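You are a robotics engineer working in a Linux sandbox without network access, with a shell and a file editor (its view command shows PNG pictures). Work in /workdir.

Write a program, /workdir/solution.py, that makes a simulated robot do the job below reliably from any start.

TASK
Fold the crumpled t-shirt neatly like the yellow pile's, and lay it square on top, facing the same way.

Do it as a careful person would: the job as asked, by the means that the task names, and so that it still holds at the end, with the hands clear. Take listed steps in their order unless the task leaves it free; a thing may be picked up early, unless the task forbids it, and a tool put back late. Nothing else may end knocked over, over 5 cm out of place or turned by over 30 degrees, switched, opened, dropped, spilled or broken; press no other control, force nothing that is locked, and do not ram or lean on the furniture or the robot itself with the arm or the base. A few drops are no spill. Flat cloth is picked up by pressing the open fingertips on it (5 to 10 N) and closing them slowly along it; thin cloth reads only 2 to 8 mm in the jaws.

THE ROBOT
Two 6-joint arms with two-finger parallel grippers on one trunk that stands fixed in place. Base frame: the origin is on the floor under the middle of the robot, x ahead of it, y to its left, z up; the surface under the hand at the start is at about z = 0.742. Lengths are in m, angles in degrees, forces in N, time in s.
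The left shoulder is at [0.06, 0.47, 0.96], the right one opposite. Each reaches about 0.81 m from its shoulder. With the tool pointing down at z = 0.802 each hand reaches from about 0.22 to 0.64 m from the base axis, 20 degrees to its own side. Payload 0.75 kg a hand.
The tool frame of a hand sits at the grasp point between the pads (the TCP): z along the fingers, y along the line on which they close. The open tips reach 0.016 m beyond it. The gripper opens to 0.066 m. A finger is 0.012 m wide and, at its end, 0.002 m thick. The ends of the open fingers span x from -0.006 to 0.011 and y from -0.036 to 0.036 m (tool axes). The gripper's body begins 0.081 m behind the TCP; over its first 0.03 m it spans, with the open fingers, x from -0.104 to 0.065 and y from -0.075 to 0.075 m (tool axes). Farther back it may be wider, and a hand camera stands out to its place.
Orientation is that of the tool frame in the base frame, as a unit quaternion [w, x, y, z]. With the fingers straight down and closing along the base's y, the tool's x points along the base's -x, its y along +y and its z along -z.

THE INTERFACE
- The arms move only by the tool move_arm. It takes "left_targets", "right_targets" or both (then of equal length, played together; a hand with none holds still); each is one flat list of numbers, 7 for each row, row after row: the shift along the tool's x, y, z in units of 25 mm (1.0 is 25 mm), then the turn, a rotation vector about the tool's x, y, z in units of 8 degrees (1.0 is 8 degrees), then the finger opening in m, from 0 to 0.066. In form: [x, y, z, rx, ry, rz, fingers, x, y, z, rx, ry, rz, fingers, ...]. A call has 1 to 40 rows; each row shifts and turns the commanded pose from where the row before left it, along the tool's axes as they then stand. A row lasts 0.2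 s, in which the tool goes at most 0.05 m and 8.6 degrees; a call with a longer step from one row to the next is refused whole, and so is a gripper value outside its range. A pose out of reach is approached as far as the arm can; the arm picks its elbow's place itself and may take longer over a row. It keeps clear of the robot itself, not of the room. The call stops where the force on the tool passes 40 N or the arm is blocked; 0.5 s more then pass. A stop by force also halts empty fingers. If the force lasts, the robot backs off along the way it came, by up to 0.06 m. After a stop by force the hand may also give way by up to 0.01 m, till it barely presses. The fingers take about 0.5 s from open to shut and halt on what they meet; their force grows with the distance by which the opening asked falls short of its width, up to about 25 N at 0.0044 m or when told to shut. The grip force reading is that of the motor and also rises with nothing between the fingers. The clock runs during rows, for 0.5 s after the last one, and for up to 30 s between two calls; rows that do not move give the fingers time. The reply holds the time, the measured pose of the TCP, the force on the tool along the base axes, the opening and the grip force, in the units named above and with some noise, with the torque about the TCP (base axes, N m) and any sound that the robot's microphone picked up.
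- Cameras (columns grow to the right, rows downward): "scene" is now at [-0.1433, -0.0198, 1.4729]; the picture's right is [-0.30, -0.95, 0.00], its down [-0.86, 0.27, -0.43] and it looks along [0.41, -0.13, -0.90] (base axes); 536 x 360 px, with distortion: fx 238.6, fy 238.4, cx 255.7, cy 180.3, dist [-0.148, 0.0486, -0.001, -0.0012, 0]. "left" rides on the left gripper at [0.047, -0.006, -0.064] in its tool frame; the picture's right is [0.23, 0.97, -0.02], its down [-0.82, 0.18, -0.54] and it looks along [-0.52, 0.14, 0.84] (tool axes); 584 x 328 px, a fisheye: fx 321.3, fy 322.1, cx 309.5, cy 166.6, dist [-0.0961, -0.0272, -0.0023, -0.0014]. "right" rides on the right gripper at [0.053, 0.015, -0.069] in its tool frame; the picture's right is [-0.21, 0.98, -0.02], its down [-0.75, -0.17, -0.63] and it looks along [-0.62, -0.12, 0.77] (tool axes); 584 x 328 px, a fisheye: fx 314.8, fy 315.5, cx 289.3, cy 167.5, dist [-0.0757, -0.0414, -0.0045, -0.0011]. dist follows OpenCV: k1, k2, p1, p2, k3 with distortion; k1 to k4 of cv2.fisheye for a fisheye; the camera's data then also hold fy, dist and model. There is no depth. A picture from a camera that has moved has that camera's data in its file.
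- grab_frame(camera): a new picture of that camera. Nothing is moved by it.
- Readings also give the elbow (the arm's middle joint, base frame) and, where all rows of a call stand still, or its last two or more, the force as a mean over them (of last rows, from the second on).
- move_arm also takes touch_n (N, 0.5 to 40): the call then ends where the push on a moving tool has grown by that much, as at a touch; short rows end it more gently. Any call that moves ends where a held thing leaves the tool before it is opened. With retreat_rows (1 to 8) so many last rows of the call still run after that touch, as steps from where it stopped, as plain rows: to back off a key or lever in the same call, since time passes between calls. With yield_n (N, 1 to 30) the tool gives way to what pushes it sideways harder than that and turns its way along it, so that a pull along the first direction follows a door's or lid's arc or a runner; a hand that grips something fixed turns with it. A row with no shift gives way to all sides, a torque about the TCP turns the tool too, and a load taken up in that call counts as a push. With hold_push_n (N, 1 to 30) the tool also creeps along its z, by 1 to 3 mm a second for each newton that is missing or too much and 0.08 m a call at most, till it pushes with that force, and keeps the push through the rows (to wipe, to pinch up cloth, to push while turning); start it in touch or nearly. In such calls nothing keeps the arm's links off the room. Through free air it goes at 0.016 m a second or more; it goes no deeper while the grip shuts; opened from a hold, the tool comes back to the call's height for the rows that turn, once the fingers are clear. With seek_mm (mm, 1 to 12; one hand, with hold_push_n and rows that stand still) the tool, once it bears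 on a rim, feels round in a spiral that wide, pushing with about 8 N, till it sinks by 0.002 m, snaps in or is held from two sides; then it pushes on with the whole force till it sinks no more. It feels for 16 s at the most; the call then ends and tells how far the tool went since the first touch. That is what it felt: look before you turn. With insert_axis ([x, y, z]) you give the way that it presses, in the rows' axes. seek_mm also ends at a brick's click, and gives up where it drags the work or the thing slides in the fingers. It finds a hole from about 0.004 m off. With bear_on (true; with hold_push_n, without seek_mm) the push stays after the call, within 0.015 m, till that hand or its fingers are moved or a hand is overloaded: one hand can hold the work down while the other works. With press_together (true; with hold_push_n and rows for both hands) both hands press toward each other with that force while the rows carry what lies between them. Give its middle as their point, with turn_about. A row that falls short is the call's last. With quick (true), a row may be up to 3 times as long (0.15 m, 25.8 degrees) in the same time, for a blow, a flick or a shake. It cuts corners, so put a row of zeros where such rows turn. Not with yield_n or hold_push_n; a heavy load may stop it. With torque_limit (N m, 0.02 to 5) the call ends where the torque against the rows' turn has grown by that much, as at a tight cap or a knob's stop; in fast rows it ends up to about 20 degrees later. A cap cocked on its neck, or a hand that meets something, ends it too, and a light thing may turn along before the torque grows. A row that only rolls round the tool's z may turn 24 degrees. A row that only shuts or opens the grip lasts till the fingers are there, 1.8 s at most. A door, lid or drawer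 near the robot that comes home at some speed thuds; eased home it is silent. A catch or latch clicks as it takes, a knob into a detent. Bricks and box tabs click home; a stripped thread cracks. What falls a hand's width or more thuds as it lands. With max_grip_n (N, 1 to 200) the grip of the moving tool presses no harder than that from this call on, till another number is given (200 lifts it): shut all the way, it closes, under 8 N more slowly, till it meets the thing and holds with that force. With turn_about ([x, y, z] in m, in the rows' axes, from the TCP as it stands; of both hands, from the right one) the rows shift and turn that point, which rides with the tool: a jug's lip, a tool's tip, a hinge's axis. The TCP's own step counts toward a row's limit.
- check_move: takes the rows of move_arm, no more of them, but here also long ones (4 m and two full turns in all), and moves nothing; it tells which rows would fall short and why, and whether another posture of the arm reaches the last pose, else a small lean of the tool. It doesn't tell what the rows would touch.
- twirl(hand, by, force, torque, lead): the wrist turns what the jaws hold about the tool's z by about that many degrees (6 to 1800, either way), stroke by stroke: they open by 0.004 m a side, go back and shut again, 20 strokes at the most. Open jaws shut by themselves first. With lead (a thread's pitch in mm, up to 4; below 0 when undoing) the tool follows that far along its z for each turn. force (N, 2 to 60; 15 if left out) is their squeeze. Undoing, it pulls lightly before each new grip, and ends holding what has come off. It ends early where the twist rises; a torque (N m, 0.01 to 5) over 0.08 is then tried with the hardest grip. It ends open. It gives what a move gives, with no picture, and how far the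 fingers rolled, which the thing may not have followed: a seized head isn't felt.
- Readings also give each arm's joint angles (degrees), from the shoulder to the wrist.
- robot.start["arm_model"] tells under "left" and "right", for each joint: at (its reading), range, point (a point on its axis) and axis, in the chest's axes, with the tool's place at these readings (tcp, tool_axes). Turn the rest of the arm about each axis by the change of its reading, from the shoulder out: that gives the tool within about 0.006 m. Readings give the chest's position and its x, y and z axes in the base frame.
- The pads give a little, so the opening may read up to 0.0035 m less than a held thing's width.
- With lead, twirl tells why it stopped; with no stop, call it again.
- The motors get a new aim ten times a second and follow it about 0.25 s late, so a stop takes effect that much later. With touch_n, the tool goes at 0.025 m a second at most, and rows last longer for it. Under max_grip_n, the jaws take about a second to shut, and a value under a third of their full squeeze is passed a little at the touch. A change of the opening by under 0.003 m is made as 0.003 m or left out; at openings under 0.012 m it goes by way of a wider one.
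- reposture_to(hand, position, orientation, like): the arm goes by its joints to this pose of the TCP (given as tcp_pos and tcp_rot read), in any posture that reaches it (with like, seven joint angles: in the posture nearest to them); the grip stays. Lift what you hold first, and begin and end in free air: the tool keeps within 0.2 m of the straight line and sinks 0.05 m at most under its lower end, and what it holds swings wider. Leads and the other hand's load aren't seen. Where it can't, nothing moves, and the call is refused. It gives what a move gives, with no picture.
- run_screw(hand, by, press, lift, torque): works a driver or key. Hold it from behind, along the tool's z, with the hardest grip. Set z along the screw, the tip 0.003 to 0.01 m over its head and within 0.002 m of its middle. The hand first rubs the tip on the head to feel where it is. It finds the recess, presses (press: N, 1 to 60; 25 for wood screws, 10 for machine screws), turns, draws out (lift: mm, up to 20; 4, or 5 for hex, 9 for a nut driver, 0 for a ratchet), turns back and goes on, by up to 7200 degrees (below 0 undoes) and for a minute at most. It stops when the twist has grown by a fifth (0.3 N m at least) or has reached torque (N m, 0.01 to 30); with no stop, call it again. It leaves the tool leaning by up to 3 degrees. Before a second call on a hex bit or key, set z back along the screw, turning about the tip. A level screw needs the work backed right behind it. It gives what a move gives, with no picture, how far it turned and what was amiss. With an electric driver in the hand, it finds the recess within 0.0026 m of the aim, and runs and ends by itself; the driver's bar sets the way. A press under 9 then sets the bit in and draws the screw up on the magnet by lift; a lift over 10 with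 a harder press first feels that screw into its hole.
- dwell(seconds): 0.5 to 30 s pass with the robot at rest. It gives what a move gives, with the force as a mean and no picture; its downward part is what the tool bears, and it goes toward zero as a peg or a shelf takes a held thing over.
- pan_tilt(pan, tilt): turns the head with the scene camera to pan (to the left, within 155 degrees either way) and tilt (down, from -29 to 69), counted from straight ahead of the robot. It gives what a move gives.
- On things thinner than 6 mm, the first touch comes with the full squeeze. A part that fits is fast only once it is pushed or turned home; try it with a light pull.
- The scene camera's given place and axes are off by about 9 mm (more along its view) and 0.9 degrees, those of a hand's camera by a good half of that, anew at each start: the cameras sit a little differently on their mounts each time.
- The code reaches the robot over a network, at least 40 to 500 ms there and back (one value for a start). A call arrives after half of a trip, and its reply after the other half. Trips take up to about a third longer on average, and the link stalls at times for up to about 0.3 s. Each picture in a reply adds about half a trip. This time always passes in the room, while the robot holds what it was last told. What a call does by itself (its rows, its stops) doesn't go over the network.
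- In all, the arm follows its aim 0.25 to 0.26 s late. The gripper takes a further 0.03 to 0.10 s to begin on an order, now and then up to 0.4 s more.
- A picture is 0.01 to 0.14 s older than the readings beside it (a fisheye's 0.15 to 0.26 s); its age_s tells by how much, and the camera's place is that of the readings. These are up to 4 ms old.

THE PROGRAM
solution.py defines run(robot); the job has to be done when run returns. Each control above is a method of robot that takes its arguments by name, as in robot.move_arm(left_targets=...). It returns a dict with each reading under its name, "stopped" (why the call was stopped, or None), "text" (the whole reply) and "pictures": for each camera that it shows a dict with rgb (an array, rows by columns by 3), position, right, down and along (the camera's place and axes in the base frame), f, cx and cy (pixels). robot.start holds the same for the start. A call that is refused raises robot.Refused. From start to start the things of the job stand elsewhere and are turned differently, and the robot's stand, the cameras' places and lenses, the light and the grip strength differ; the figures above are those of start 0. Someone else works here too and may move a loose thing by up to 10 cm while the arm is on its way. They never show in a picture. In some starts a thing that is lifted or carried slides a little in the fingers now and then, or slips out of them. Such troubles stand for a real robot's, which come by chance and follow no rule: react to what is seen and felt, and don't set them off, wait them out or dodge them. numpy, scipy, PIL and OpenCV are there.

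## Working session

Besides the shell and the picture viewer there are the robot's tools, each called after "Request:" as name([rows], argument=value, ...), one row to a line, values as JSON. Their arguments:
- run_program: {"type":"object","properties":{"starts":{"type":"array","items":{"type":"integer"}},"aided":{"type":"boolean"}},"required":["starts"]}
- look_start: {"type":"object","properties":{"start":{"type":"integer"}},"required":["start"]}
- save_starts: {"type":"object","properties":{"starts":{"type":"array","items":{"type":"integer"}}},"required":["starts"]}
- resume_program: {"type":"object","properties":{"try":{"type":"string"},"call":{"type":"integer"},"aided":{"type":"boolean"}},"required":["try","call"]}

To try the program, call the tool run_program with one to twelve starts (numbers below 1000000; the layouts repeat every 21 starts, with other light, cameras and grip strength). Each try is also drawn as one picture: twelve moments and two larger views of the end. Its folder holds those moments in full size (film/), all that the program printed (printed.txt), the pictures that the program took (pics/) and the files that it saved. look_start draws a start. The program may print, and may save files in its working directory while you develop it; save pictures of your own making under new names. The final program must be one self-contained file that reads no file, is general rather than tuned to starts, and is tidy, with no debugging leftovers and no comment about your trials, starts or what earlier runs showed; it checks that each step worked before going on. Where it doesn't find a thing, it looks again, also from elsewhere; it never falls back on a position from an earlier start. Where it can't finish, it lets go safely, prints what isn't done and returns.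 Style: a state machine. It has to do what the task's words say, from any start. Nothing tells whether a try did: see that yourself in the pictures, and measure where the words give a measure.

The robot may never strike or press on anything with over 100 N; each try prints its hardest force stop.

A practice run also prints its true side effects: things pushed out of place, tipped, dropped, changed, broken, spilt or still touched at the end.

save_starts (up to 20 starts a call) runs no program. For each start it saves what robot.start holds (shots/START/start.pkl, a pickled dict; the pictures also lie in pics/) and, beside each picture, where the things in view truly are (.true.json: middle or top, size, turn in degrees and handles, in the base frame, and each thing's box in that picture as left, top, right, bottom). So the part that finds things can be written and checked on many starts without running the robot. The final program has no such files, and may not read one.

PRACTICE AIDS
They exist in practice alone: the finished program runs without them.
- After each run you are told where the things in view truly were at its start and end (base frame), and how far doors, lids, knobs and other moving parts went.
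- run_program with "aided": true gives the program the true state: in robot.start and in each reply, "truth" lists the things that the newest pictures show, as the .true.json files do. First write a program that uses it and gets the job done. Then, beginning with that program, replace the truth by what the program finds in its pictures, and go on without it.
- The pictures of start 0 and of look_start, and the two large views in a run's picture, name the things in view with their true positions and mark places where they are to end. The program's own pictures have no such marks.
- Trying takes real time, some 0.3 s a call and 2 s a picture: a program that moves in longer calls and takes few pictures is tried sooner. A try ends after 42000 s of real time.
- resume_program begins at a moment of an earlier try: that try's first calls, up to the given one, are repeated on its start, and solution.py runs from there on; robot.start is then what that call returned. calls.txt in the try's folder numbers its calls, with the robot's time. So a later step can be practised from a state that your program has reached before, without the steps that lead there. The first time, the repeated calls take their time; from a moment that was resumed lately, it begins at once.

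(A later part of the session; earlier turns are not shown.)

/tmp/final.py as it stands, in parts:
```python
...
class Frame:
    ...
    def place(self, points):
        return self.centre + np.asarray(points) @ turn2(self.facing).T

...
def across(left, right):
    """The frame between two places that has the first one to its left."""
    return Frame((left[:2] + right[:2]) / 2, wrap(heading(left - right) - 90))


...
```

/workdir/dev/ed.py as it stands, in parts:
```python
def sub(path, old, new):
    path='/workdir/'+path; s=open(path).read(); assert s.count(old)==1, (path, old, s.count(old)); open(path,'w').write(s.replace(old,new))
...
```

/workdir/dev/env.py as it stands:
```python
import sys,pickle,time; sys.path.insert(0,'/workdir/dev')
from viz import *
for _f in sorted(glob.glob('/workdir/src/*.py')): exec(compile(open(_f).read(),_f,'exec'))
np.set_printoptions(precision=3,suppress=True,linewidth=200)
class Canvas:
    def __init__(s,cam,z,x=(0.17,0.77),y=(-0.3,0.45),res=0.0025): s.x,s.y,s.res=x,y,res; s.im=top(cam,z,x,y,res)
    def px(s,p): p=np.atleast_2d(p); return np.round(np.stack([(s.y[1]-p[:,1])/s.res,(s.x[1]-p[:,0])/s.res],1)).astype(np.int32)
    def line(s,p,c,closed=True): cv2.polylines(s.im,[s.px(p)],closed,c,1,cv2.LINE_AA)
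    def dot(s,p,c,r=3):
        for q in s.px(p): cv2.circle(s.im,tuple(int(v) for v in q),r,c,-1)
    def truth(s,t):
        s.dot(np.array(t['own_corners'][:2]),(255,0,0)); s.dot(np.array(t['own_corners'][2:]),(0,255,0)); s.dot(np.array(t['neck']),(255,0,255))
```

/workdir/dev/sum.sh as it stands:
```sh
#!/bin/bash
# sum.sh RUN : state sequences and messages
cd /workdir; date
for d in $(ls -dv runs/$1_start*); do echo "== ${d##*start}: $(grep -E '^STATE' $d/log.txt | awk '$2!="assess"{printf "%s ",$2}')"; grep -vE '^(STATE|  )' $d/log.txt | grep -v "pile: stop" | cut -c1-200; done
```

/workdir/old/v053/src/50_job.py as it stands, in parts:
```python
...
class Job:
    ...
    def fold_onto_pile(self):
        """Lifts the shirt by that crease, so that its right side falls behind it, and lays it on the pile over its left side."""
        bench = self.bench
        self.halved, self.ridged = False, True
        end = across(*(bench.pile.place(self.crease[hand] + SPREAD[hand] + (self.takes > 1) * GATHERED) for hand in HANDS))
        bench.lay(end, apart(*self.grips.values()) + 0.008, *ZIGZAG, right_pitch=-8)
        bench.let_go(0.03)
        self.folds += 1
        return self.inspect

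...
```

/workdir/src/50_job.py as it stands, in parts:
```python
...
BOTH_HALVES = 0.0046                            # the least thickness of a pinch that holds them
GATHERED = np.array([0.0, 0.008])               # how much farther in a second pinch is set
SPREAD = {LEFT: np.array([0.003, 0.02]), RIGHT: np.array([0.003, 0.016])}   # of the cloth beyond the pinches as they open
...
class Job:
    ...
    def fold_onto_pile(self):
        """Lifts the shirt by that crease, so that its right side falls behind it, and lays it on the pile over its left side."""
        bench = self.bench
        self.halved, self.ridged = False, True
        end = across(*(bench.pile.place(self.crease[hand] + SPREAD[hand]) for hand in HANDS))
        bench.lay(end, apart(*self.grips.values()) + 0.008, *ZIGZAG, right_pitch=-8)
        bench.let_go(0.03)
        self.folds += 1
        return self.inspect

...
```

```bash
cd /workdir && cat src/30_cloth.py
```

```text
# ---------------------------------------------------------------- the table from above

CELL = 0.0025
GRID = np.stack(np.meshgrid(np.arange(0.12, 1.0, CELL), np.arange(-0.82, 0.72, CELL), indexing="ij"), -1)
MID_TABLE = (np.abs(GRID - (0.52, -0.1)) < (0.25, 0.45)).all(2)


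def cells_to_xy(cells):
    """Base-frame places of OpenCV (column, row) points of a top view."""
    return GRID[0, 0] + np.reshape(cells, (-1, 2))[:, ::-1] * CELL


def filled(polygon):
    cells = np.round((np.asarray(polygon) - GRID[0, 0])[:, ::-1] / CELL).astype(np.int32)
    return cv2.fillPoly(np.zeros(GRID.shape[:2], np.uint8), [cells], 1) > 0


def grown(mask, cells):
    change = cv2.dilate if cells > 0 else cv2.erode
    return change(mask.astype(np.uint8), disc(abs(cells))) > 0


def blobs(mask, least_area):
    """Connected parts, the largest first."""
    labels, count = ndimage.label(mask)
    sizes = np.bincount(labels.ravel(), minlength=count + 1)[1:] * CELL ** 2
    return [labels == i + 1 for i in np.argsort(-sizes) if sizes[i] >= least_area]


def outline_of(mask):
    contours, _ = cv2.findContours(mask.astype(np.uint8), cv2.RETR_EXTERNAL, cv2.CHAIN_APPROX_NONE)
    return cells_to_xy(max(contours, key=len))


def hull_of(points):
    return cv2.convexHull(np.asarray(points, np.float32))[:, 0].astype(float)


def area_of(mask):
    return mask.sum() * CELL ** 2


class TopView:
    """A scene picture redrawn on a level plane, sorted by colour."""

    def __init__(self, cam, z):
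        self.cam, self.z = cam, z
        uv = project(cam, np.dstack([GRID, np.full(GRID.shape[:2], z)])).astype(np.float32)
        self.rgb = cv2.GaussianBlur(cv2.remap(cam["rgb"].astype(np.float32), uv[..., 0], uv[..., 1], cv2.INTER_LINEAR), (0, 0), 0.7)
        light = self.rgb.sum(2)
        r, g, b = np.moveaxis(self.rgb, 2, 0) / (light + 15)
        tint = np.dstack([r - b, g - b])
        bare = MID_TABLE & (tint[..., 0] <= np.median(tint[MID_TABLE, 0]))
        tint -= np.median(tint[bare], 0)
        mat = (np.linalg.norm(tint, axis=2) < 0.05) & (light > 0.55 * np.median(light[bare]))
        mats = blobs(grown(grown(mat, -2), 2), 0.01)
        if not mats:
            raise Lost("the table is not in view")
        self.table = filled(hull_of(GRID[np.any(mats, axis=0)]))
        plain = (tint > [0.27, 0.12]).all(2) & self.table
        if area_of(plain) < 0.01:
            raise Lost("no shirt is in view")
        # From 0 for the table's colour to 1 for the cloth's, whatever the light.
        redness, greenness = np.moveaxis(tint / np.median(tint[plain], 0), 2, 0)
        warm = redness > 0.58
        self.red = warm & (r > 1.35 * np.median(r[plain] / g[plain]) * g)
        self.yellow = warm & (greenness > 0.53) & ~self.red & grown(self.table, 4)
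        self.dark = (self.rgb[..., 0] < 0.72 * np.median(self.rgb[plain, 0])) & (greenness > 0.12) & ~warm

    def cloth(self, leave_out=None):
        """Pieces of yellow cloth with their prints, the largest first."""
        yellow = self.yellow if leave_out is None else self.yellow & ~leave_out
        pieces = []
        for blob in blobs(grown(grown(yellow, -2), 2), 0.006):
            inside = filled(hull_of(outline_of(blob)))
            printed = grown(grown((self.red | self.dark) & inside, -2), 3) & inside
            piece = ndimage.binary_fill_holes(blob | printed | (yellow & grown(blob, 2)))
            pieces.append(blobs(piece, 0)[0])
        return pieces

    def prints(self, cloth):
        """The chest prints on some cloth, each as a frame at its sun, facing the collar, and the mask of its hills."""
        found = []
        for blob in blobs(self.red & cloth, 0.0003):
            sun = np.array(cv2.minEnclosingCircle(GRID[blob].astype(np.float32))[0])
            hills = blobs(self.dark & grown(cloth, -3) & (np.linalg.norm(GRID - sun, axis=2) < 0.1), 0.0012)
            if hills:
                found.append((Frame(sun, heading(sun - GRID[hills[0]].mean(0))), hills[0]))
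        return found

    def seen_at(self, points, z):
        """Where points of height z appear in this view."""
        eye = self.cam["position"]
        return eye[:2] + (np.asarray(points) - eye[:2]) * (eye[2] - self.z) / (eye[2] - z)


# ---------------------------------------------------------------- the pile

# A folded shirt's top in its own frame (toward the collar, to its left), up to scale.
FOLDED_SIZE = np.array([0.231, 0.191])
FOLDED_HALF = [(0.087, 0.0), (0.101, 0.052), (0.091, 0.064), (0.083, 0.089), (-0.105, 0.089), (-0.115, 0.075)]
FOLDED_OUTLINE = np.array(FOLDED_HALF + [(u, -v) for u, v in FOLDED_HALF[:0:-1]])
PRINT_SUN = np.array([-0.009, 0.0])
PRINT_HILLS = np.array([(-0.074, 0.056), (-0.029, 0.028), (-0.029, 0.014), (-0.048, -0.003), (-0.027, -0.02), (-0.074, -0.059)])


def resampled(polygon, spacing):
    closed = np.vstack([polygon, polygon[:1]])
    return np.vstack([np.linspace(a, b, int(np.linalg.norm(b - a) / spacing) + 1, endpoint=False)
                      for a, b in zip(closed, closed[1:])])


def depth_map(mask):
    """A function that tells how far inside the mask points lie (negative: outside)."""
    inner, outer = (cv2.distanceTransform(m.astype(np.uint8), cv2.DIST_L2, 5) for m in (mask, ~mask))
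    depth = np.where(mask, inner - 0.5, 0.5 - outer).astype(float) * CELL
    return lambda points: ndimage.map_coordinates(depth, ((np.atleast_2d(points) - GRID[0, 0]) / CELL).T, order=1, mode="nearest")


class Box(Frame):
    """A rectangle on the table; its size is length, width."""

    def __init__(self, centre, facing, size):
        super().__init__(centre, facing)
        self.size = np.asarray(size, float)
        self.corners = self.place(self.size / 2 * [(1, 1), (-1, 1), (-1, -1), (1, -1)])

    def gap(self, points):
        """How far points lie outside this rectangle."""
        return (np.abs(self.local(points)) - self.size / 2).max(-1)

    def cover(self, view, low, high):
        """The part of a view taken up by this rectangle between two heights."""
        return filled(hull_of(np.vstack([view.seen_at(self.corners, low), view.seen_at(self.corners, high)])))


def find_piles(view):
    """The folded shirts whose print and outline show in a view of their tops' plane, the clearest first."""
    pieces = view.cloth()
    if not pieces:
        return []
    cloth = np.any(pieces, axis=0)
    in_cloth = depth_map(cloth)
    rim, ridge = resampled(FOLDED_OUTLINE, 0.01), resampled(PRINT_HILLS, 0.008)
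    outward = np.array([unit(v) for v in np.roll(rim, -1, 0) - np.roll(rim, 1, 0)]) @ turn2(-90).T
    found = []
    for sun, hills in view.prints(cloth):
        in_hills = depth_map(hills)
        skyline = outward @ turn2(sun.facing).T @ unit(sun.centre - view.cam["position"][:2]) > 0.15

        def misses(x):
            top, scale = Frame(x[:2], np.degrees(x[2])), x[3]
            depth = in_cloth(top.place(scale * rim))
            return np.r_[np.where(skyline, depth, np.minimum(depth, 0)), in_hills(top.place(scale * ridge)),
                         4 * (top.place(scale * PRINT_SUN) - sun.centre)]

        fit = least_squares(misses, [*sun.centre, np.radians(sun.facing), 1.0], loss="cauchy", f_scale=0.003, x_scale=[1, 1, 10, 10])
        misfit = np.minimum(np.abs(fit.fun), 0.01).mean()
        if misfit < 0.0033 and 0.85 < fit.x[3] < 1.15:
            found.append((misfit, Box(fit.x[:2], np.degrees(fit.x[2]), fit.x[3] * FOLDED_SIZE)))
    return [pile for _, pile in sorted(found, key=lambda f: f[0])]


# ---------------------------------------------------------------- the loose shirt

# A flat t-shirt, to within some percent.
SHIRT_LENGTH, SHIRT_WIDTH, SLEEVE_SPAN, SHIRT_AREA = 0.41, 0.295, 0.45, 0.128


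class Shirt:
    """The loose shirt as a top view shows it."""

    def __init__(self, view, mask):
        self.view, self.mask = view, mask
        self.outline, self.area, self.depth, self.centre = outline_of(mask), area_of(mask), depth_map(mask), GRID[mask].mean(0)
        self.sun = next((sun for sun, _ in view.prints(mask)), None)
        self.heaped, self.flat = self.area < 0.45 * SHIRT_AREA, self.area > 0.85 * SHIRT_AREA

    def just_inside(self, point, inset=0.018):
        cloth = GRID[self.mask]
        return point + inset * unit(cloth[np.linalg.norm(cloth - point, axis=1) < 0.05].mean(0) - point)

    def places_near(self, point):
        """A place to pinch and others along the edge around it, the nearest first."""
        others = [self.just_inside(xy) for xy in self.outline[::3] if apart(xy, point) < 0.1]
        return sorted([point] + others, key=lambda xy: apart(xy, point))

    def far_end(self, origin):
        return self.just_inside(self.outline[np.linalg.norm(self.outline - origin, axis=1).argmax()])

    def tips(self):
        """The outline's corners, the sharpest first."""
        share = cv2.filter2D(self.mask.astype(np.float32), -1, disc(12) / disc(12).sum())
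        bluntness = share[tuple(np.round((self.outline - GRID[0, 0]) / CELL).astype(int).T)]
        tips = []
        for point in self.outline[np.argsort(bluntness)]:
            if len(tips) < 7 and all(np.linalg.norm(point - tip) > 0.07 for tip in tips):
                tips.append(point)
        return tips

    def corners(self):
        return [self.just_inside(tip) for tip in self.tips()[:5]]

    def corner_near(self, point):
        return self.just_inside(min(self.tips(), key=lambda tip: apart(tip, point)))

    def side_corners(self):
        """The two of the sharpest corners that lie farthest to either side, the left one first."""
        pairs = itertools.combinations(self.corners()[:3], 2)
        pair = max(pairs, key=lambda p: abs(p[0][1] - p[1][1]) + 0.15 * apart(*p))
        return sorted(pair, key=lambda corner: -corner[1])

    def hem(self):
        """Places just inside the hem's ends, the left one first as seen toward the collar; None if it doesn't show."""
        if self.heaped:
            return None
        cloth, band_area = GRID[self.mask], 0.12 * SHIRT_WIDTH

        def misfit(body):
            """How unlike a rectangle of the shirt's width the cloth is at the lower end of this frame."""
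            u, v = body.local(cloth).T
            length, top = np.ptp(u), np.quantile(u, band_area / self.area)
            u, v = u[u < top], v[u < top]
            width = np.sqrt(12) * v.std()
            ragged = np.mean((u < top - band_area / width) | (np.abs(v - v.mean()) > width / 2))
            return ragged + 0.6 * abs(width - SHIRT_WIDTH) + 0.5 * abs(v.mean()) if length > 0.58 * SHIRT_LENGTH else np.inf

        body = min((Frame(self.centre, facing) for facing in range(0, 360, 4)), key=misfit)
        return [self.just_inside(end, 0.027) for end in self.lower_corners(body)] if misfit(body) < 0.055 else None

    def lower_corners(self, body):
        """The outline's left and right corners at the lower end of a frame."""
        points = body.local(self.outline)
        points = points[points[:, 0] < points[:, 0].min() + 0.1]
        return [body.place(points[(points @ [-1, side]).argmax()]) for side in (1, -1)]

    def right_cuff(self, hem):
        """The corner nearest to where the wearer's right sleeve should end."""
        return self.corner_near(across(*hem).place([0.6 * SHIRT_LENGTH, (1 if self.sun else -1) * SLEEVE_SPAN / 2]))

    def waist(self, below_collar):
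        """The left and right ends of the crease that halves the shirt, if it lies flat with its print up."""
        if self.sun is None or not self.flat:
            return None
        body = across(*self.lower_corners(self.sun))
        u, v = body.local(GRID[self.mask]).T
        below_sleeves = v[np.abs(u - 0.36 * u.max()) < CELL]
        left, right = below_sleeves.max(), below_sleeves.min()
        if abs(u.max() - SHIRT_LENGTH) > 0.055 or left - right < 0.91 * SHIRT_WIDTH or abs(body.local(self.sun.centre)[1]) > 0.035:
            return None
        return body.place([(u.max() - below_collar, left - 0.018), (u.max() - below_collar, right + 0.018)])

    def halved(self, width):
        """The middle panel of a given width, if the shirt lies folded in half with its print up."""
        if self.sun is None or not 0.42 < self.area / SHIRT_AREA < 0.72:
            return None
        u, v = self.sun.local(self.outline).T
        waist = (u < -0.07) & (np.abs(v) < 0.11)
        if waist.sum() < 30:
            return None
        body = Frame(self.sun.centre, self.sun.facing - np.degrees(np.arctan(np.polyfit(v[waist], u[waist], 1)[0])))
        u, v = body.local(self.outline).T
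        low, high = np.median(u[waist]), u[np.abs(v) < width / 2].max()
        if min(v.max(), -v.min()) < 0.44 * SHIRT_WIDTH or abs(high - low - 0.54 * SHIRT_LENGTH) > 0.03:
            return None
        return Box(body.place([(low + high) / 2, 0]), body.facing, (high - low, width))

    def mark(self):
        """A frame that rides with a folded shirt, at its print's sun and square to its edges; None if that doesn't show."""
        if self.sun is None:
            return None
        rim = resampled(hull_of(self.outline), 0.004)
        chords = (np.roll(rim, -8, 0) - rim) @ [1, 1j]
        square = np.degrees(np.angle((chords ** 4 / np.abs(chords) ** 2).sum())) / 4
        return Frame(self.sun.centre, self.sun.facing + wrap(square - self.sun.facing, 90))
```

```bash
cd /workdir && cat src/10_arms.py src/20_camera.py src/35_push.py; cat dev/ed.py; cat dev/build.sh; cat dev/x5.py; ls; ls dev
```

```text
# ---------------------------------------------------------------- arms

SHOULDER = {LEFT: np.array([0.06, 0.47, 0.96]), RIGHT: np.array([0.06, -0.47, 0.96])}
UPPER_ARM, FOREARM, WRIST_TO_TCP, TIP = 0.3058, 0.30, 0.20, 0.016
LOWEST_UPPER_ARM = np.radians(11)
TIP_IN_TOOL = np.array([0.002, 0.0, TIP])
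STAND_EDGE = 0.245      # the fingertips stay ahead of this x when low, clear of the robot's stand
MAX_PITCH = 44          # leaning farther, the hand's body would touch the table
FINGER_TAPER = 12       # leaning by this much, a finger's flank stands upright
SHUT, WIDE = 0.0, 0.066


def waypoint(xy, z, yaw, pitch, opening, roll=0.0):
    """A place of the fingertips. Yaw heads square to the closing line; they lean that way by pitch, to its left by roll."""
    return np.array([xy[0], xy[1], z, yaw, pitch, opening, roll], float)


def changed(point, xy=None, z=None, yaw=None, pitch=None, opening=None, roll=None):
    old = (point[:2], *point[2:])
    return waypoint(*(o if n is None else n for o, n in zip(old, (xy, z, yaw, pitch, opening, roll))))


def bearing(hand, xy):
    return heading(np.asarray(xy[:2]) - SHOULDER[hand][:2])


def leaning(toward, angles):
    axis = at(direction(toward - 90), 0)
    return Rotation.from_rotvec(np.multiply.outer(np.radians(angles), axis)).as_matrix()


def tool_axes(yaw, pitch):
    c, s = direction(yaw)
    return leaning(yaw, pitch) @ np.array([[-c, -s, 0], [-s, c, 0], [0, 0, -1]])


def spare_reach(hand, tip, rot):
    wrist = tip - (WRIST_TO_TCP + TIP) * rot[..., 2] - SHOULDER[hand]
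    out, up = np.hypot(wrist[..., 0], wrist[..., 1]), wrist[..., 2]
    rise = np.maximum(np.arctan2(up, out), LOWEST_UPPER_ARM)
    beyond_elbow = np.hypot(out - UPPER_ARM * np.cos(rise), up - UPPER_ARM * np.sin(rise))
    return FOREARM - beyond_elbow - 0.014


def tool_pose(hand, point):
    """TCP place and axes for a waypoint; the hand leans outward as far as its reach calls for."""
    tip, (yaw, pitch, _, roll) = point[:3], point[3:]
    rot = leaning(yaw + 90, roll) @ tool_axes(yaw, pitch)
    if spare_reach(hand, tip, rot) < 0:
        out, angles = bearing(hand, tip), np.arange(0.0, 130.0, 2.0)
        spare = spare_reach(hand, tip, leaning(out, angles) @ rot)
        best = int(spare.argmax()) + 1
        rot = leaning(out, np.interp(0, np.maximum.accumulate(spare[:best]), angles[:best])) @ rot
        tip = tip + at(1.3 * min(spare.max(), 0) * direction(out), 0)
    return tip - rot @ TIP_IN_TOOL, rot


def stance(hand, tip, yaw=None, pitch=0.0):
    """The yaw and pitch nearest to those wished that set both fingertips down at a place, or None."""
    out = bearing(hand, tip)
    wish = out if yaw is None else yaw
    if tip[0] < STAND_EDGE:
        return None
    options = []
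    pitches = np.arange(-MAX_PITCH, MAX_PITCH + 1.0, 2.0)
    for y in wish + np.arange(-90.0, 91.0, 5.0):
        fits = pitches[spare_reach(hand, tip, tool_axes(y, pitches)) >= 0]
        clears_stand = tip[0] - 0.075 * abs(direction(y)[1]) > STAND_EDGE - 0.04
        if len(fits) and clears_stand and abs(y - out) < 160:
            p = fits[np.abs(fits - pitch).argmin()]
            options.append(((y - wish) ** 2 + 3 * (p - pitch) ** 2, y, p))
    return min(options)[1:] if options else None


class Arms:
    """Moves the hands along waypoints given in the base frame."""

    def __init__(self, robot):
        self.robot, self.reading = robot, robot.start
        self.offset = {hand: np.zeros(2) for hand in HANDS}
        self.sent = {hand: self.read_pose(hand) for hand in HANDS}
        self.goal = {}
        for hand in HANDS:
            tip = self.tip(hand)
            self.goal[hand] = waypoint(tip, tip[2], heading(self.sent[hand][1][:, 1]) - 90, 0, min(self.width(hand), WIDE))

    def read_pose(self, hand):
        w, x, y, z = self.reading[hand + "_tcp_rot"]
        return np.array(self.reading[hand + "_tcp_pos"]), Rotation.from_quat([x, y, z, w]).as_matrix()

    def tip(self, hand):
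        pos, rot = self.read_pose(hand)
        return pos + rot @ TIP_IN_TOOL + at(self.offset[hand], 0)

    def width(self, hand):
        return self.reading[hand + "_gripper_width"]

    def thickness(self, hand):
        """How thick the cloth in the jaws would be without their squeeze."""
        return self.width(hand) + 0.00004 * self.reading[hand + "_grasp_force"]

    def force(self, hand):
        return np.array(self.reading[hand + "_ft_force"])

    def holds(self, hand):
        return self.goal[hand][5] == SHUT and 0.0007 < self.width(hand) < 0.03

    def move(self, paths, speed=0.22, smooth=False, **options):
        """Plays the hands' paths together. Returns whether they were followed to the end."""
        spin = 22.0 if options.get("quick") else 7.5
        paths = {hand: np.array([self.goal[hand], *path]) for hand, path in paths.items()}
        count = len(next(iter(paths.values())))
        pieces = [slice(0, count)] if smooth else [slice(i, i + 2) for i in range(count - 1)]
        steps = []
        for piece in pieces:
            steps += self.sampled({hand: path[piece] for hand, path in paths.items()}, 0.2 * speed, spin)
        return self.play(steps, **options)

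    @staticmethod
    def sampled(paths, stride, spin):
        """One waypoint a row for each hand, evenly paced."""
        def along(path, t):
            i = min(int(t), len(path) - 2)
            return changed(path[i] + (t - i) * (path[i + 1] - path[i]), opening=path[i + 1][5])

        last = len(next(iter(paths.values()))) - 1
        fine = np.linspace(0, last, max(4 * last, 24) + 1)
        cost = np.full(len(fine) - 1, 1e-6)
        for hand, path in paths.items():
            places, axes = zip(*(tool_pose(hand, along(path, t)) for t in fine))
            rots = Rotation.from_matrix(np.array(axes))
            cost = np.maximum(cost, np.linalg.norm(np.diff(places, axis=0), axis=1) / stride)
            cost = np.maximum(cost, np.degrees((rots[:-1].inv() * rots[1:]).magnitude()) / spin)
        total = np.r_[0, np.cumsum(cost)]
        times = np.interp(np.linspace(0, total[-1], int(np.ceil(total[-1])) + 1)[1:], total, fine)
        return [{hand: along(path, t) for hand, path in paths.items()} for t in times]

    def play(self, steps, **options):
        """Sends one row for each step, or more where a step is too long for one."""
        scale = 3 if options.get("quick") else 1
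        hands = list(steps[0])
        rows = {hand: [] for hand in hands}
        for step in steps:
            moves = {}
            for hand in hands:
                pos, rot = tool_pose(hand, step[hand])
                moves[hand] = (pos - at(self.offset[hand], 0) - self.sent[hand][0],
                               Rotation.from_matrix(self.sent[hand][1].T @ rot).as_rotvec(degrees=True))
            parts = int(max(max(np.linalg.norm(s) / 0.049, np.linalg.norm(t) / 8.4) for s, t in moves.values()) / scale) + 1
            for hand, (shift, turn) in moves.items():
                for _ in range(parts):
                    pos, rot = self.sent[hand]
                    rows[hand].append([*(rot.T @ shift / parts / 0.025), *(turn / parts / 8), step[hand][5]])
                    self.sent[hand] = pos + shift / parts, rot @ Rotation.from_rotvec(turn / parts, degrees=True).as_matrix()
                self.goal[hand] = step[hand]
        for first in range(0, len(rows[hands[0]]), 40):
            targets = {hand + "_targets": np.ravel(rows[hand][first:first + 40]).tolist() for hand in hands}
            self.send(hands, self.robot.move_arm, **targets, **options)
            if self.reading["stopped"] or any(f"{hand} hand out of reach" in self.reading["text"] for hand in hands):
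                self.resume_from_readings(hands)
                return False
        return True

    def reposture(self, hand, point):
        """Takes a hand to a waypoint by its joints, into a posture like the one it started in."""
        pos, rot = tool_pose(hand, point)
        self.send([hand], self.robot.reposture_to, hand=hand, position=pos.tolist(),
                  orientation=np.roll(Rotation.from_matrix(rot).as_quat(), 1).tolist(),
                  like=[float(angle) for angle in self.robot.start[hand + "_joint angles"]])
        self.goal[hand], self.sent[hand] = point, (pos, rot)

    def send(self, hands, control, **arguments):
        try:
            self.reading = control(**arguments)
        except self.robot.Refused as refusal:
            self.resume_from_readings(hands)
            raise Setback(f"a move was refused ({refusal})") from None

    def resume_from_readings(self, hands):
        for hand in hands:
            self.sent[hand] = self.read_pose(hand)
            tip = self.tip(hand)
            self.goal[hand] = changed(self.goal[hand], xy=tip, z=tip[2])


# ---------------------------------------------------------------- camera

def project(cam, points):
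    """Pixels of base-frame points in the scene camera."""
    q = (np.asarray(points, float) - cam["position"]) @ np.array([cam["right"], cam["down"], cam["along"]]).T
    k1, k2, p1, p2, k3 = cam["dist"]
    a, b = q[..., 0] / q[..., 2], q[..., 1] / q[..., 2]
    r2 = a * a + b * b
    s = 1 + r2 * (k1 + r2 * (k2 + r2 * k3))
    x = a * s + 2 * p1 * a * b + p2 * (r2 + 2 * a * a)
    y = b * s + p1 * (r2 + 2 * b * b) + 2 * p2 * a * b
    return np.stack([cam["f"] * x + cam["cx"], cam["fy"] * y + cam["cy"]], -1)


def nudged(cam, turn, shift):
    rot = Rotation.from_rotvec(turn).as_matrix()
    return {**cam, "position": cam["position"] + shift, **{k: rot @ cam[k] for k in ("right", "down", "along")}}


def find_fingers(cam, empty_rgb, pos, rot, width):
    """How many pixels the open fingertips lie from where the readings put them, or None."""
    zoom, half, search = 4, 60, 24
    corner = np.round(project(cam, pos)).astype(int) - half
    centre = tuple(float(v) for v in corner + half - 0.5)
    now, before = (cv2.getRectSubPix(np.ascontiguousarray(rgb), (2 * half, 2 * half), centre).astype(np.float32)
                   for rgb in (cam["rgb"], empty_rgb))
    darker = now.sum(2) < 0.7 * before.sum(2)
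    if darker.sum() < 100:
        return None
    span = before - 0.9 * np.median(now[darker], 0)
    cover = np.clip((((before - now) * span).sum(2) / ((span * span).sum(2) + 50) - 0.15) / 0.75, 0, 1)
    cover = cv2.resize(cover.astype(np.float32), None, fx=zoom, fy=zoom)

    def draw(canvas, points):
        uv = (project(cam, pos + points @ rot.T) - corner + 0.5) * zoom - 0.5
        cv2.fillConvexPoly(canvas, cv2.convexHull(np.round(uv * 16).astype(np.int32)), 1, cv2.LINE_8, 4)

    def section(xs, thickness, z, side):
        return np.array([[x, side * (width / 2 + t), z] for x in xs for t in (0, thickness)])

    shape, weight = np.zeros((2,) + cover.shape, np.uint8)
    for side in (1, -1):
        tip, root = section((0.0, 0.005), 0.002, TIP, side), section((-0.014, 0.014), 0.02, -0.03, side)
        draw(shape, np.vstack([tip, root, root - 0.05 * UP]))
        draw(weight, np.vstack([tip, 0.4 * tip + 0.6 * root]))
    weight = cv2.dilate(weight, disc(14))
    x, y, w, h = cv2.boundingRect(weight)
    shape = cv2.GaussianBlur(shape.astype(np.float32), (0, 0), 0.6 * zoom)[y:y + h, x:x + w]
    weight = weight[y:y + h, x:x + w].astype(np.float32)
    x0, y0 = max(x - search * zoom, 0), max(y - search * zoom, 0)
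    window = cover[y0:y + h + search * zoom, x0:x + w + search * zoom]
    misfit, _, best, _ = cv2.minMaxLoc(cv2.matchTemplate(window, shape, cv2.TM_SQDIFF, mask=weight))
    return (np.array(best) + [x0 - x, y0 - y]) / zoom if misfit / weight.sum() < 0.11 else None


def fit_camera(cam, sightings):
    """The camera's true pose and each arm's offset, from sightings (hand, fingertips as read, pixel)."""
    def model(x):
        return nudged(cam, x[:3] * np.radians(0.9), x[3:6] * 0.009), {LEFT: x[6:8] * 0.005, RIGHT: x[8:] * 0.005}

    def misses(x):
        true_cam, offset = model(x)
        return np.array([project(true_cam, tip + at(offset[hand], 0)) - uv for hand, tip, uv in sightings])

    x = least_squares(lambda x: np.r_[misses(x).ravel() / 0.5, x], np.zeros(10), loss="soft_l1", f_scale=2).x
    return *model(x), float(np.median(np.linalg.norm(misses(x), axis=1)))


def disc(radius):
    return cv2.getStructuringElement(cv2.MORPH_ELLIPSE, (2 * radius + 1, 2 * radius + 1))


# ---------------------------------------------------------------- sliding the pile

class Push:
    """A steady push by the right hand's two fingertips on one side of a box, which takes it to another frame."""

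    def __init__(self, box, goal):
        self.box, self.end = box, Box(goal.centre, goal.facing, box.size)
        self.turn = wrap(goal.facing - box.facing)
        way = Frame(box.centre, box.facing + self.turn / 2).local(goal.centre)
        self.length, self.toward = max(np.linalg.norm(way), 1e-4), 90 * round(heading(way) / 90)
        drift = np.radians(heading(way) - self.toward)
        self.depth = box.size[self.toward // 90 % 2] / 2 + 0.005
        # The table's friction has its line of action between the fingertips, so the box stays square to them.
        lever = box.size.prod() / 7 * np.radians(self.turn) / self.length
        self.offset = -self.depth * np.tan(drift) - lever / np.cos(drift)
        self.strain = max(abs(drift) / np.radians(11), abs(self.offset) / 0.035)

    def after(self, share):
        """The box's frame after a share of the way."""
        centre = self.box.centre + share * turn2((share - 1) * self.turn / 2) @ (self.end.centre - self.box.centre)
        return Frame(centre, self.box.facing + share * self.turn)

    def fingers(self, share, gap=0.0):
        """The fingertips' frame after a share of the way, a gap short of the box."""
        box = self.after(share)
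        frame = Frame(box.centre, box.facing + self.toward)
        return Frame(frame.place([-self.depth - gap, self.offset]), frame.facing)

    def cost(self):
        ends = np.array([self.fingers(0, 0.025).centre, self.fingers(1, 0.02).centre])
        beyond = max(0, STAND_EDGE + 0.03 - ends[:, 0].min(), np.linalg.norm(ends - SHOULDER[RIGHT][:2], axis=1).max() - 0.61)
        return 1 + 2 * self.length + 1.2 * self.strain ** 4 + 150 * beyond


def next_push(box, goal, leftmost):
    """The first of the one or two pushes that take a box close to a goal most surely."""
    def cost(first):
        return first.cost() + Push(first.end, goal).cost()

    near = [Frame(goal.centre + 0.008 * direction(a), goal.facing + turn) for a in range(0, 360, 45) for turn in (-4, -2, 0, 2, 4)]
    single = min((Push(box, stop) for stop in near), key=Push.cost)
    low, high = np.sort([box.centre, goal.centre], axis=0)
    low, high = low - [0.015, 0.06], np.minimum(high + 0.06, [1, max(high[1], leftmost) + 0.01])
    middle = goal.facing + wrap(box.facing - goal.facing) / 2
    firsts = [Push(box, Frame((x, y), middle + turn)) for turn in range(-35, 36, 7)
              for x in np.arange(low[0], high[0], 0.012) for y in np.arange(low[1], high[1], 0.02)]
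    first = min((push for push in firsts if push.strain < 1), key=cost, default=single)
    if Push(box, goal).cost() < min(single.cost() + 0.3, cost(first)):
        return Push(box, goal)
    return single if single.cost() < cost(first) else first


def sub(path, old, new):
    path='/workdir/'+path; s=open(path).read(); assert s.count(old)==1, (path, old, s.count(old)); open(path,'w').write(s.replace(old,new))
def cut(path, start, stop, new):
    path='/workdir/'+path; s=open(path).read(); assert s.count(start)==1,(start,s.count(start)); i=s.index(start); j=s.index(stop,i+1) if stop else len(s); open(path,'w').write(s[:i]+new+s[j:])
H,A,K,C,B,J=('src/00_head.py','src/10_arms.py','src/20_camera.py','src/30_cloth.py','src/40_bench.py','src/50_job.py')
#!/bin/bash
# build.sh [experiment.py ...] : src + experiment + logging wrapper
cd /workdir; cat src/*.py "$@" dev/wrap.py > solution.py; python3 -m py_compile solution.py
LIMITS = dict(draw_out=5, fold_onto_pile=2, recover=8, spread_by_hem=7, spread_by_corners=5)
__pycache__
dev
m1.png
m2.png
old
pics
runs
shots
solution.py
src
start0
all.py
brief.sh
build.sh
cal_fit.py
cal_model.py
cal_view.py
caldata.pkl
cams005.pkl
close.py
cmp.py
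cols.npy
cols.py
crease.py
e1.py
e2.py
e3.py
e4.py
e5.py
e6.py
ed.py
el.py
el2.py
end.py
env.py
ex.py
fin.py
geo.py
gr.py
grid.py
gripdist.py
half.py
hm.py
ids.py
last.sh
layouts.pkl
lib0.py
loose.pkl
loose.py
masks.py
mkids.py
mkloose.py
mkstate.py
mkvar.py
mock.py
pfit.py
pick.py
piles.json
res.py
seq.py
shots.py
show.py
side.py
size.py
size2.py
state.py
stg.py
sum.sh
t10.py
t11.py
t12.py
t13.py
t14.py
t15.py
t16.py
t17.py
t18.py
t19.py
t20.py
t21.py
t22.py
t23.py
t24.py
t25.py
t26.py
t27.py
t28.py
t29.py
t30.py
t31.py
t32.py
t33.py
t5.py
t6.py
t7.py
t8.py
t9.py
trials.py
var.py
viz.py
wrap.py
x1.py
x2.py
x3.py
x4.py
x5.py
x6.py
zoom.py
```

```bash
cd /workdir && ls runs | tail -40; ls runs/059_start1262; cat dev/size2.py; cat dev/zoom.py; cat dev/brief.sh; cat dev/size.py
```

```text
056_start44
056_start64
056_start65
057_start0
057_start1
057_start11
057_start15
057_start16
057_start19
057_start2
057_start23
057_start44
057_start6
057_start65
057_start9
058_start213
058_start214
058_start215
058_start216
058_start217
058_start218
058_start220
058_start222
058_start223
058_start224
058_start227
058_start228
059_start1260
059_start1262
059_start420
059_start421
059_start422
059_start429
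059_start431
059_start435
059_start436
059_start438
059_start439
059_start440
069_start5150
calls.txt
film
film.png
pics
printed.txt
solution.py
# size2.py RUN : from the saved pictures alone: bare pile, packet at the work place, packet at home
import sys,json; sys.path.insert(0,'/workdir/dev')
from env import *
src=open('/workdir/dev/size.py').read(); exec(src[src.index('res=0.001'):src.index('for run in')])
def load(p):
    c=json.load(open(p[:-4]+'.json')); c={k:np.array(v) if isinstance(v,list) else v for k,v in c.items()}; c['rgb']=cv2.imread(p)[...,::-1].copy(); return c
def table(s):
    z=[]
    for f in glob.glob('shots/*/pics/*.true.json'):
        if int(f.split('/')[1])%21==s%21:
            t=json.load(open(f)); t=t if isinstance(t,list) else next(v for v in t.values() if isinstance(v,list))
            z+=[x['own_corners'][0][2]-0.002 for x in t if 'own_corners' in x and x['name'].startswith('yellow souv')]
    return np.median(z)
for run in sys.argv[1:]:
  for d in sorted(glob.glob(f'runs/{run}_start*'),key=lambda d:int(d.split('start')[1])):
    ps=sorted(glob.glob(d+'/pics/*_scene.png'))[7:]
    if len(ps)<3: continue
    zt=table(int(d.split('start')[1])); cams=[load(p) for p in ps]; j=None
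    for i in range(len(cams)-1,-1,-1):
        V=TopView(cams[i],zt+0.04); pc=V.cloth()
        if sum(area_of(p) for p in pc)>0.085:
            P=find_piles(V)
            if P: j=i; P=P[0]; break
    if j is None or j==len(cams)-1: print(d,'no packet'); continue
    def mark(c):
        V=TopView(c,zt+0.068); return Shirt(V,V.cloth()[0]).mark()
    M=[mark(c) for c in cams[j+1:]]; k=max(i for i,m in enumerate(M) if i==0 or m and M[0] and apart(m.centre,M[0].centre)<0.02)
    out=d[5:].ljust(14)
    for i,z in ((j,0.032),(j+1,0.054),(j+1+k,0.054)):
        im,m,u,v=patch(cams[i],P,zt+z)
        out+=f' | L {v[m].max()*1e3:4.0f} R {v[m].min()*1e3:4.0f} W {np.ptp(v[m])*1e3:4.0f} far {u[m].max()*1e3:4.0f} near {u[m].min()*1e3:4.0f}'
        if i==j: lab(im,d[5:]); ims.append(im)
    ims.append(im)
    if M[k] and M[-1]:
        H=Frame(M[-1].place(M[k].local(P.centre)),M[-1].facing+P.facing-M[k].facing); out+=f' | sun {np.round(P.local(M[k].centre)*1e3)} turn {M[k].facing-P.facing:.0f}'
    else:
        V=TopView(cams[-1],zt+0.054); H=Frame(Shirt(V,V.cloth()[0]).centre,0)
    ims.append(patch(cams[-1],H,zt+0.054)[0]); print(out)
sheet(ims[:36],6,'m1.png')
# zoom.py RUN starts : the last pictures, enlarged round the work place
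import sys,json; sys.path.insert(0,'/workdir/dev')
from env import *
s2=open('dev/size2.py').read(); exec(s2[s2.index('def load'):s2.index('for run in sys')])
ims=[]
for s in sys.argv[2:]:
    ps=sorted(glob.glob(f'runs/{sys.argv[1]}_start{s}/pics/*_scene.png'))[7:]; zt=table(int(s)); cams=[load(p) for p in ps]
    j=max(i for i,c in enumerate(cams) if sum(area_of(p) for p in TopView(c,zt+0.04).cloth())>0.085)
    f=max(i for i,c in enumerate(cams) if area_of(TopView(c,zt).cloth()[0])>0.105 and len(TopView(c,zt).cloth())>1)
    ims+=[top(cams[f],zt,(0.2,0.77),(-0.12,0.45),0.0012),top(cams[j],zt,(0.17,0.74),(-0.22,0.35),0.0012)]+[top(cams[i],zt+0.06,(0.24,0.525),(-0.27,0.015),0.0006) for i in (j+1,j+2)]
    lab(ims[-4],s)
ims=[np.clip(im[:474,:474]*(235/np.percentile(im,99)),0,255).astype(np.uint8) for im in ims]
sheet(ims,4,'m1.png')
cd /workdir; dev/sum.sh $1 | grep -vE "^(PUSH|HALVED|The shirt)" | sed 's/survey feel_table//; s/bring_pile/b/g; s/return_pile/r/g; s/np.float64//; s/array//'; python3 dev/size.py $1
# size.py RUN : the pile's top and the packet, each redrawn at its own height, with widths and lengths by the same rule
import sys; sys.path.insert(0,'/workdir/dev')
from env import *
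res=0.001; ims=[]
def patch(cam,F,z,hu=0.17,hv=0.15):
    u,v=np.meshgrid(np.arange(hu,-hu,-res),np.arange(hv,-hv,-res),indexing='ij'); P=F.place(np.stack([u,v],-1))
    uv=project(cam,np.dstack([P,np.full(u.shape,z)])).astype(np.float32); im=cv2.remap(np.ascontiguousarray(cam['rgb'][...,::-1]),uv[...,0],uv[...,1],cv2.INTER_CUBIC)
    f=cv2.GaussianBlur(im.astype(np.float32),(0,0),1.2); d=f[...,2]-f[...,0]
    a=np.median(d[(abs(v)>0.135)&(abs(u)<0.08)]); b=np.median(d[(abs(v)<0.07)&(u>0.03)&(u<0.06)])
    m=ndimage.binary_fill_holes(d>(a+b)/2); l,n=ndimage.label(m); m=l==l[m.shape[0]//2,m.shape[1]//2]
    im=np.clip(im*(230/np.percentile(im,99)),0,255).astype(np.uint8)
    return im,m,u,v
for run in sys.argv[1:]:
  for d in sorted(glob.glob(f'runs/{run}_start*'),key=lambda d:int(d.split('start')[1])):
    ev=pickle.load(open(d+'/ev.pkl','rb')); I=[i for i,e in enumerate(ev) if e['kind']=='pic' and 'inspect' in e['who'] and e['memo']['pile_away']]
    if not I: continue
    j=max(i for i in range(I[0]) if ev[i]['kind']=='pic'); P=Box(*ev[I[0]]['pile']); out=d[5:].ljust(13)+f'fit {P.size[1]*1e3:.0f}'
    for i,z in ((j,0.032),(I[0],0.054),(I[-1],0.054)):
        e=ev[i]; im,m,u,v=patch(e['cam'],P,e['zt']+z)
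        out+=f' | L {v[m].max()*1e3:4.0f} R {v[m].min()*1e3:4.0f} W {np.ptp(v[m])*1e3:4.0f} far {u[m].max()*1e3:4.0f} near {u[m].min()*1e3:4.0f}'
        if i!=I[0] or len(I)==1: lab(im,d[5:]); ims.append(im)
    print(out)
sheet(ims[:24],6,'m1.png')
```

```bash
cd /workdir && python3 dev/size2.py 058; python3 dev/size2.py 059; cat dev/wrap.py
```

```text
058_start213   | L   88 R  -90 W  178 far  105 near -118 | L   95 R  -94 W  189 far  112 near -130 | L   96 R  -96 W  192 far  112 near -130 | sun [ 5. -4.] turn -1
058_start214   | L   90 R  -96 W  186 far  107 near -120 | L   99 R  -98 W  197 far  109 near -132 | L   98 R -102 W  200 far  107 near -132 | sun [-3. -6.] turn -0
058_start215   | L   92 R  -92 W  184 far  109 near -118 | L  108 R  -94 W  202 far  113 near -130 | L  108 R  -99 W  207 far  113 near -130 | sun [1. 2.] turn 1
058_start216   | L   92 R  -94 W  186 far  108 near -119 | L   98 R -100 W  198 far  111 near -131 | L   97 R -103 W  200 far  111 near -131 | sun [11. -1.] turn -2
058_start217   | L   92 R  -95 W  187 far  108 near -122 | L  105 R  -94 W  199 far  111 near -134 | L  104 R  -97 W  201 far  110 near -134 | sun [ 9. -1.] turn 1
058_start218   | L   92 R  -94 W  186 far  109 near -123 | L  104 R  -99 W  203 far  114 near -134 | L  100 R -110 W  210 far  112 near -134 | sun [ 7. -5.] turn 1
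058_start220   | L   91 R  -95 W  186 far  109 near -118 | L  101 R  -95 W  196 far  118 near -130 | L  101 R -100 W  201 far  117 near -131 | sun [-1. -4.] turn 1
058_start222   | L   89 R  -91 W  180 far  106 near -118 | L  103 R  -94 W  197 far  100 near -129 | L  103 R -100 W  203 far  100 near -129 | sun [-10.   2.] turn 3
058_start223   | L   89 R  -92 W  181 far  108 near -122 | L  106 R  -92 W  198 far  117 near -134 | L  106 R  -94 W  200 far  117 near -134 | sun [3. 1.] turn -2
058_start224   | L   92 R  -94 W  186 far  111 near -125 | L  106 R  -98 W  204 far  112 near -138 | L  103 R -106 W  209 far  110 near -138 | sun [-7. -1.] turn 3
058_start227   | L   91 R  -92 W  183 far  107 near -121 | L  105 R  -98 W  203 far  111 near -132 | L  106 R -101 W  207 far  110 near -133 | sun [ 3. -2.] turn 3
runs/058_start228 no packet
059_start420   | L   90 R  -92 W  182 far  107 near -120 | L  100 R  -94 W  194 far  114 near -133 | L  100 R -103 W  203 far  110 near -133 | sun [5. 2.] turn 4
059_start421   | L   89 R  -90 W  179 far  107 near -122 | L  104 R  -92 W  196 far  129 near -134 | L  104 R  -97 W  201 far  127 near -133 | sun [-3.  2.] turn 0
059_start422   | L   91 R  -92 W  183 far  107 near -120 | L   98 R -101 W  199 far   96 near -151 | L   95 R -112 W  207 far   96 near -151 | sun [-3. -6.] turn 6
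059_start429   | L   92 R  -92 W  184 far  109 near -122 | L  108 R -101 W  209 far  117 near -133 | L  107 R -104 W  211 far  119 near -133 | sun [16. -7.] turn 4
059_start431   | L   86 R  -90 W  176 far  104 near -118 | L  101 R  -92 W  193 far  109 near -130 | L  101 R  -94 W  195 far  107 near -130 | sun [4. 3.] turn -3
059_start435   | L   88 R  -92 W  180 far  105 near -120 | L  100 R  -96 W  196 far  114 near -132 | L   99 R  -98 W  197 far  114 near -132 | sun [ 5. -6.] turn -2
059_start436   | L   91 R  -92 W  183 far  107 near -121 | L  100 R  -96 W  196 far  103 near -135 | L  100 R -103 W  203 far  102 near -133 | sun [ 2. -2.] turn 4
059_start438   | L   91 R  -92 W  183 far  109 near -120 | L  105 R  -89 W  194 far  111 near -133 | L  105 R  -91 W  196 far  112 near -133 | sun [ 2. -9.] turn 2
059_start439   | L   90 R  -92 W  182 far  109 near -121 | L  109 R  -89 W  198 far  116 near -133 | L  109 R  -91 W  200 far  114 near -133 | sun [ 0. -1.] turn 1
runs/059_start440 no packet
059_start1260  | L   90 R  -91 W  181 far  108 near -120 | L  106 R  -95 W  201 far  114 near -132 | L  106 R -102 W  208 far  113 near -132 | sun [1. 1.] turn 4
059_start1262  | L   88 R  -91 W  179 far  106 near -121 | L  104 R -108 W  212 far  105 near -133 | L   98 R -120 W  218 far  102 near -133 | sun [-10. -12.] turn 2


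# ======== practice logging ========
import pickle as _pickle, time as _time, builtins as _bi
np.set_printoptions(precision=3, suppress=True, linewidth=200)
_EV = []
def print(*a, **k):
    with open('log.txt', 'a') as f: _bi.print(*a, file=f)
def note(kind, **k):
    _EV.append(dict(kind=kind, **k)); _pickle.dump(_EV, open('ev.pkl', 'wb'))
class _Proxy:
    def __init__(s, r): s._r = r; s.n = 0; s.truth = None; s.t = r.start.get('t', 0); s.w0 = _time.time()
    def __getattr__(s, name):
        f = getattr(s._r, name)
        if name in ('start', 'Refused'): return f
        def g(**k):
            r = f(**k); s.n += 1; s.t = r.get('t', s.t)
            if name == 'grab_frame':
                s.truth = r.get('truth')
            if name == 'move_arm':
                hs = [h for h in HANDS if h + '_targets' in k]
                odd = [l for l in r['text'].split('\n') if not l.startswith(('left_', 'right_', 'chest', 'head', 't:', 'left joints', 'right joints', 'stops so far'))]
                print(f"  #{s.n} t={s.t} w={_time.time()-s.w0:.0f} rows={len(k[hs[0]+'_targets'])//7}", {a: b for a, b in k.items() if 'targets' not in a} or '', odd or '')
                for h in hs:
                    A = _ARMS[0]
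                    print('      ', h[0], 'goal', A.goal[h][:5], 'err', np.round((np.array(r[h+'_tcp_pos']) - A.sent[h][0]) * 1e3), 'F', r[h+'_ft_force'], 'M', np.round(A.read_pose(h)[1].T @ r[h+'_moment'], 2).tolist(), 'w', r[h+'_gripper_width'], r[h+'_grasp_force'], 'J', [round(j) for j in r.get(h+'_joint angles', [])])
            return {a: b for a, b in r.items() if a != 'truth'}
        return g
_ARMS = []
_ai = Arms.__init__
def _ai2(s, r): _ai(s, r); _ARMS[:] = [s]
Arms.__init__ = _ai2
_bp = Bench.picture
def _bp2(s):
    c = _bp(s)
    if s.cam is not None:
        import sys
        who = '/'.join(sys._getframe(i).f_code.co_name for i in (3, 2))
        print(f'  picture {len(_EV)} call #{s.robot.n} {who}')
        note('pic', who=who, cam=c, zt=s.table_z, ph=PILE_HEIGHT, off=s.arms.offset, truth=s.robot.truth, n=s.robot.n, t=s.robot.t, goal=dict(s.arms.goal), sent=dict(s.arms.sent),
             pile=None if s.pile is None else (s.pile.centre, s.pile.facing, s.pile.size), memo=_memo())
    return c
Bench.picture = _bp2
_pi = Bench.press_and_shut
def _pi2(s, grips, *a, **k):
    print('  pinch', grips, a, k); note('pinch', grips={h: (g[:2], *g[2:]) for h, g in grips.items()}); return _pi(s, grips, *a, **k)
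Bench.press_and_shut = _pi2
_JOB = []
def _memo():
    if not _JOB: return None
    return {k: (('Box', v.centre, v.facing, v.size) if isinstance(v, Box) else v.copy() if hasattr(v, 'copy') else v) for k, v in _JOB[0].__dict__.items() if k not in ('bench', 'grips')}
def _logged(name):
    f = getattr(Job, name)
    def g(s):
        _JOB[:] = [s]; print('STATE', name, 'call', s.bench.robot.n, 'wall', round(_time.time() - s.bench.robot.w0))
        if name in globals().get('LIMITS', {}) and s.visits[name] > LIMITS[name]: raise Failure('dev limit ' + name)
        return f(s)
    g.__name__ = name; setattr(Job, name, g)
import inspect as _in
for _n, _f in list(vars(Job).items()):
    if _in.isfunction(_f) and _f.__code__.co_argcount == 1 and _n != 'run': _logged(_n)
_ds = Bench.disorder
def _ds2(s, top):
    d = _ds(s, top); p = s.pile; m = top and top.mark(); t = truth_of(s, 'yellow souv')
    print('DISORDER', round(d, 2), m and (p.local(m.centre), round(m.facing - p.facing)),
          t and (round(t[0]['top_z'] - s.table_z - 0.042, 3), np.round(p.local(np.array(t[0]['corners'])[:, :2]) * 1000).astype(int).tolist()))
    return d
Bench.disorder = _ds2
def truth_of(b, name):
    return [t for t in (b.robot.truth or []) if t['name'].startswith(name)]
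_pp = Bench.push_pile
def _pp2(s, p):
    q = p if p.length <= 0.22 else Push(p.box, p.after(0.45))
    try: _pp(s, p)
    finally: print('PUSH', q.toward, round(q.strain, 2), 'len', round(q.length, 2), 'aim', q.end.centre, round(q.end.facing), 'miss', q.end.local(s.pile.centre), round(s.pile.facing - q.end.facing, 1), 'skew', round(s.skew, 1),
                   [(s.pile.local(t['centre'][:2]), round(t['yaw'] + 90 - s.pile.facing)) for t in truth_of(s, 'folded yellow')])
Bench.push_pile = _pp2
_hv = Shirt.halved
def _hv2(s, w):
    b = _hv(s, w); print('HALVED', round(s.area / SHIRT_AREA, 2), b and (b.centre, round(b.facing, 1), b.size, b.local(s.sun.centre))); return b
Shirt.halved = _hv2
_run = run
def run(robot):
    try: _run(_Proxy(robot))
    except Exception:
        import traceback; print(traceback.format_exc()); _bi.print('CRASH')
```

```bash
cd /workdir && cp -r src old/v069 && cat > /tmp/e.py <<'EOF'
import sys; sys.path.insert(0,'/workdir/dev')
from ed import *
sub(J,"# how much farther in a second pinch is set","# how much farther in a second pinch is set, and more it spreads")
sub(J,"""        end = across(*(bench.pile.place(self.crease[hand] + SPREAD[hand]) for hand in HANDS))
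""","""        end = across(*(bench.pile.place(self.crease[hand] + SPREAD[hand] + (self.takes > 1) * GATHERED) for hand in HANDS))
""")
EOF
python3 /tmp/e.py && dev/build.sh dev/x5.py && r=036_1 && python3 dev/mock.py $r:0 $r:1 $r:3 $r:5 $r:7 $r:8 $r:9 $r:10 $r:10 $r:10 $r:12 $r:12 $r:13 $r:14 $r:14 | tail -8; for s in 5034 5055 5068 5040 5081 5042 5050 421 440 1262 422 5150; do echo -n "$s:$((s%21)) "; done
```

```text
  picture 19 call #101 push_pile/look
PUSH 0 0.51 len 0.1 aim [ 0.499 -0.291] -1 miss [ 0.004 -0.005] -1.0 skew 5.3 []
STATE return_pile call 101 wall 4
STATE inspect call 101 wall 4
  picture 20 call #102 inspect/look
DISORDER 0.18 (array([-0.009,  0.002]), 0) []
The shirt lies folded on the pile.

5034:15 5055:15 5068:7 5040:0 5081:20 5042:2 5050:10 421:1 440:20 1262:2 422:2 5150:5 
```

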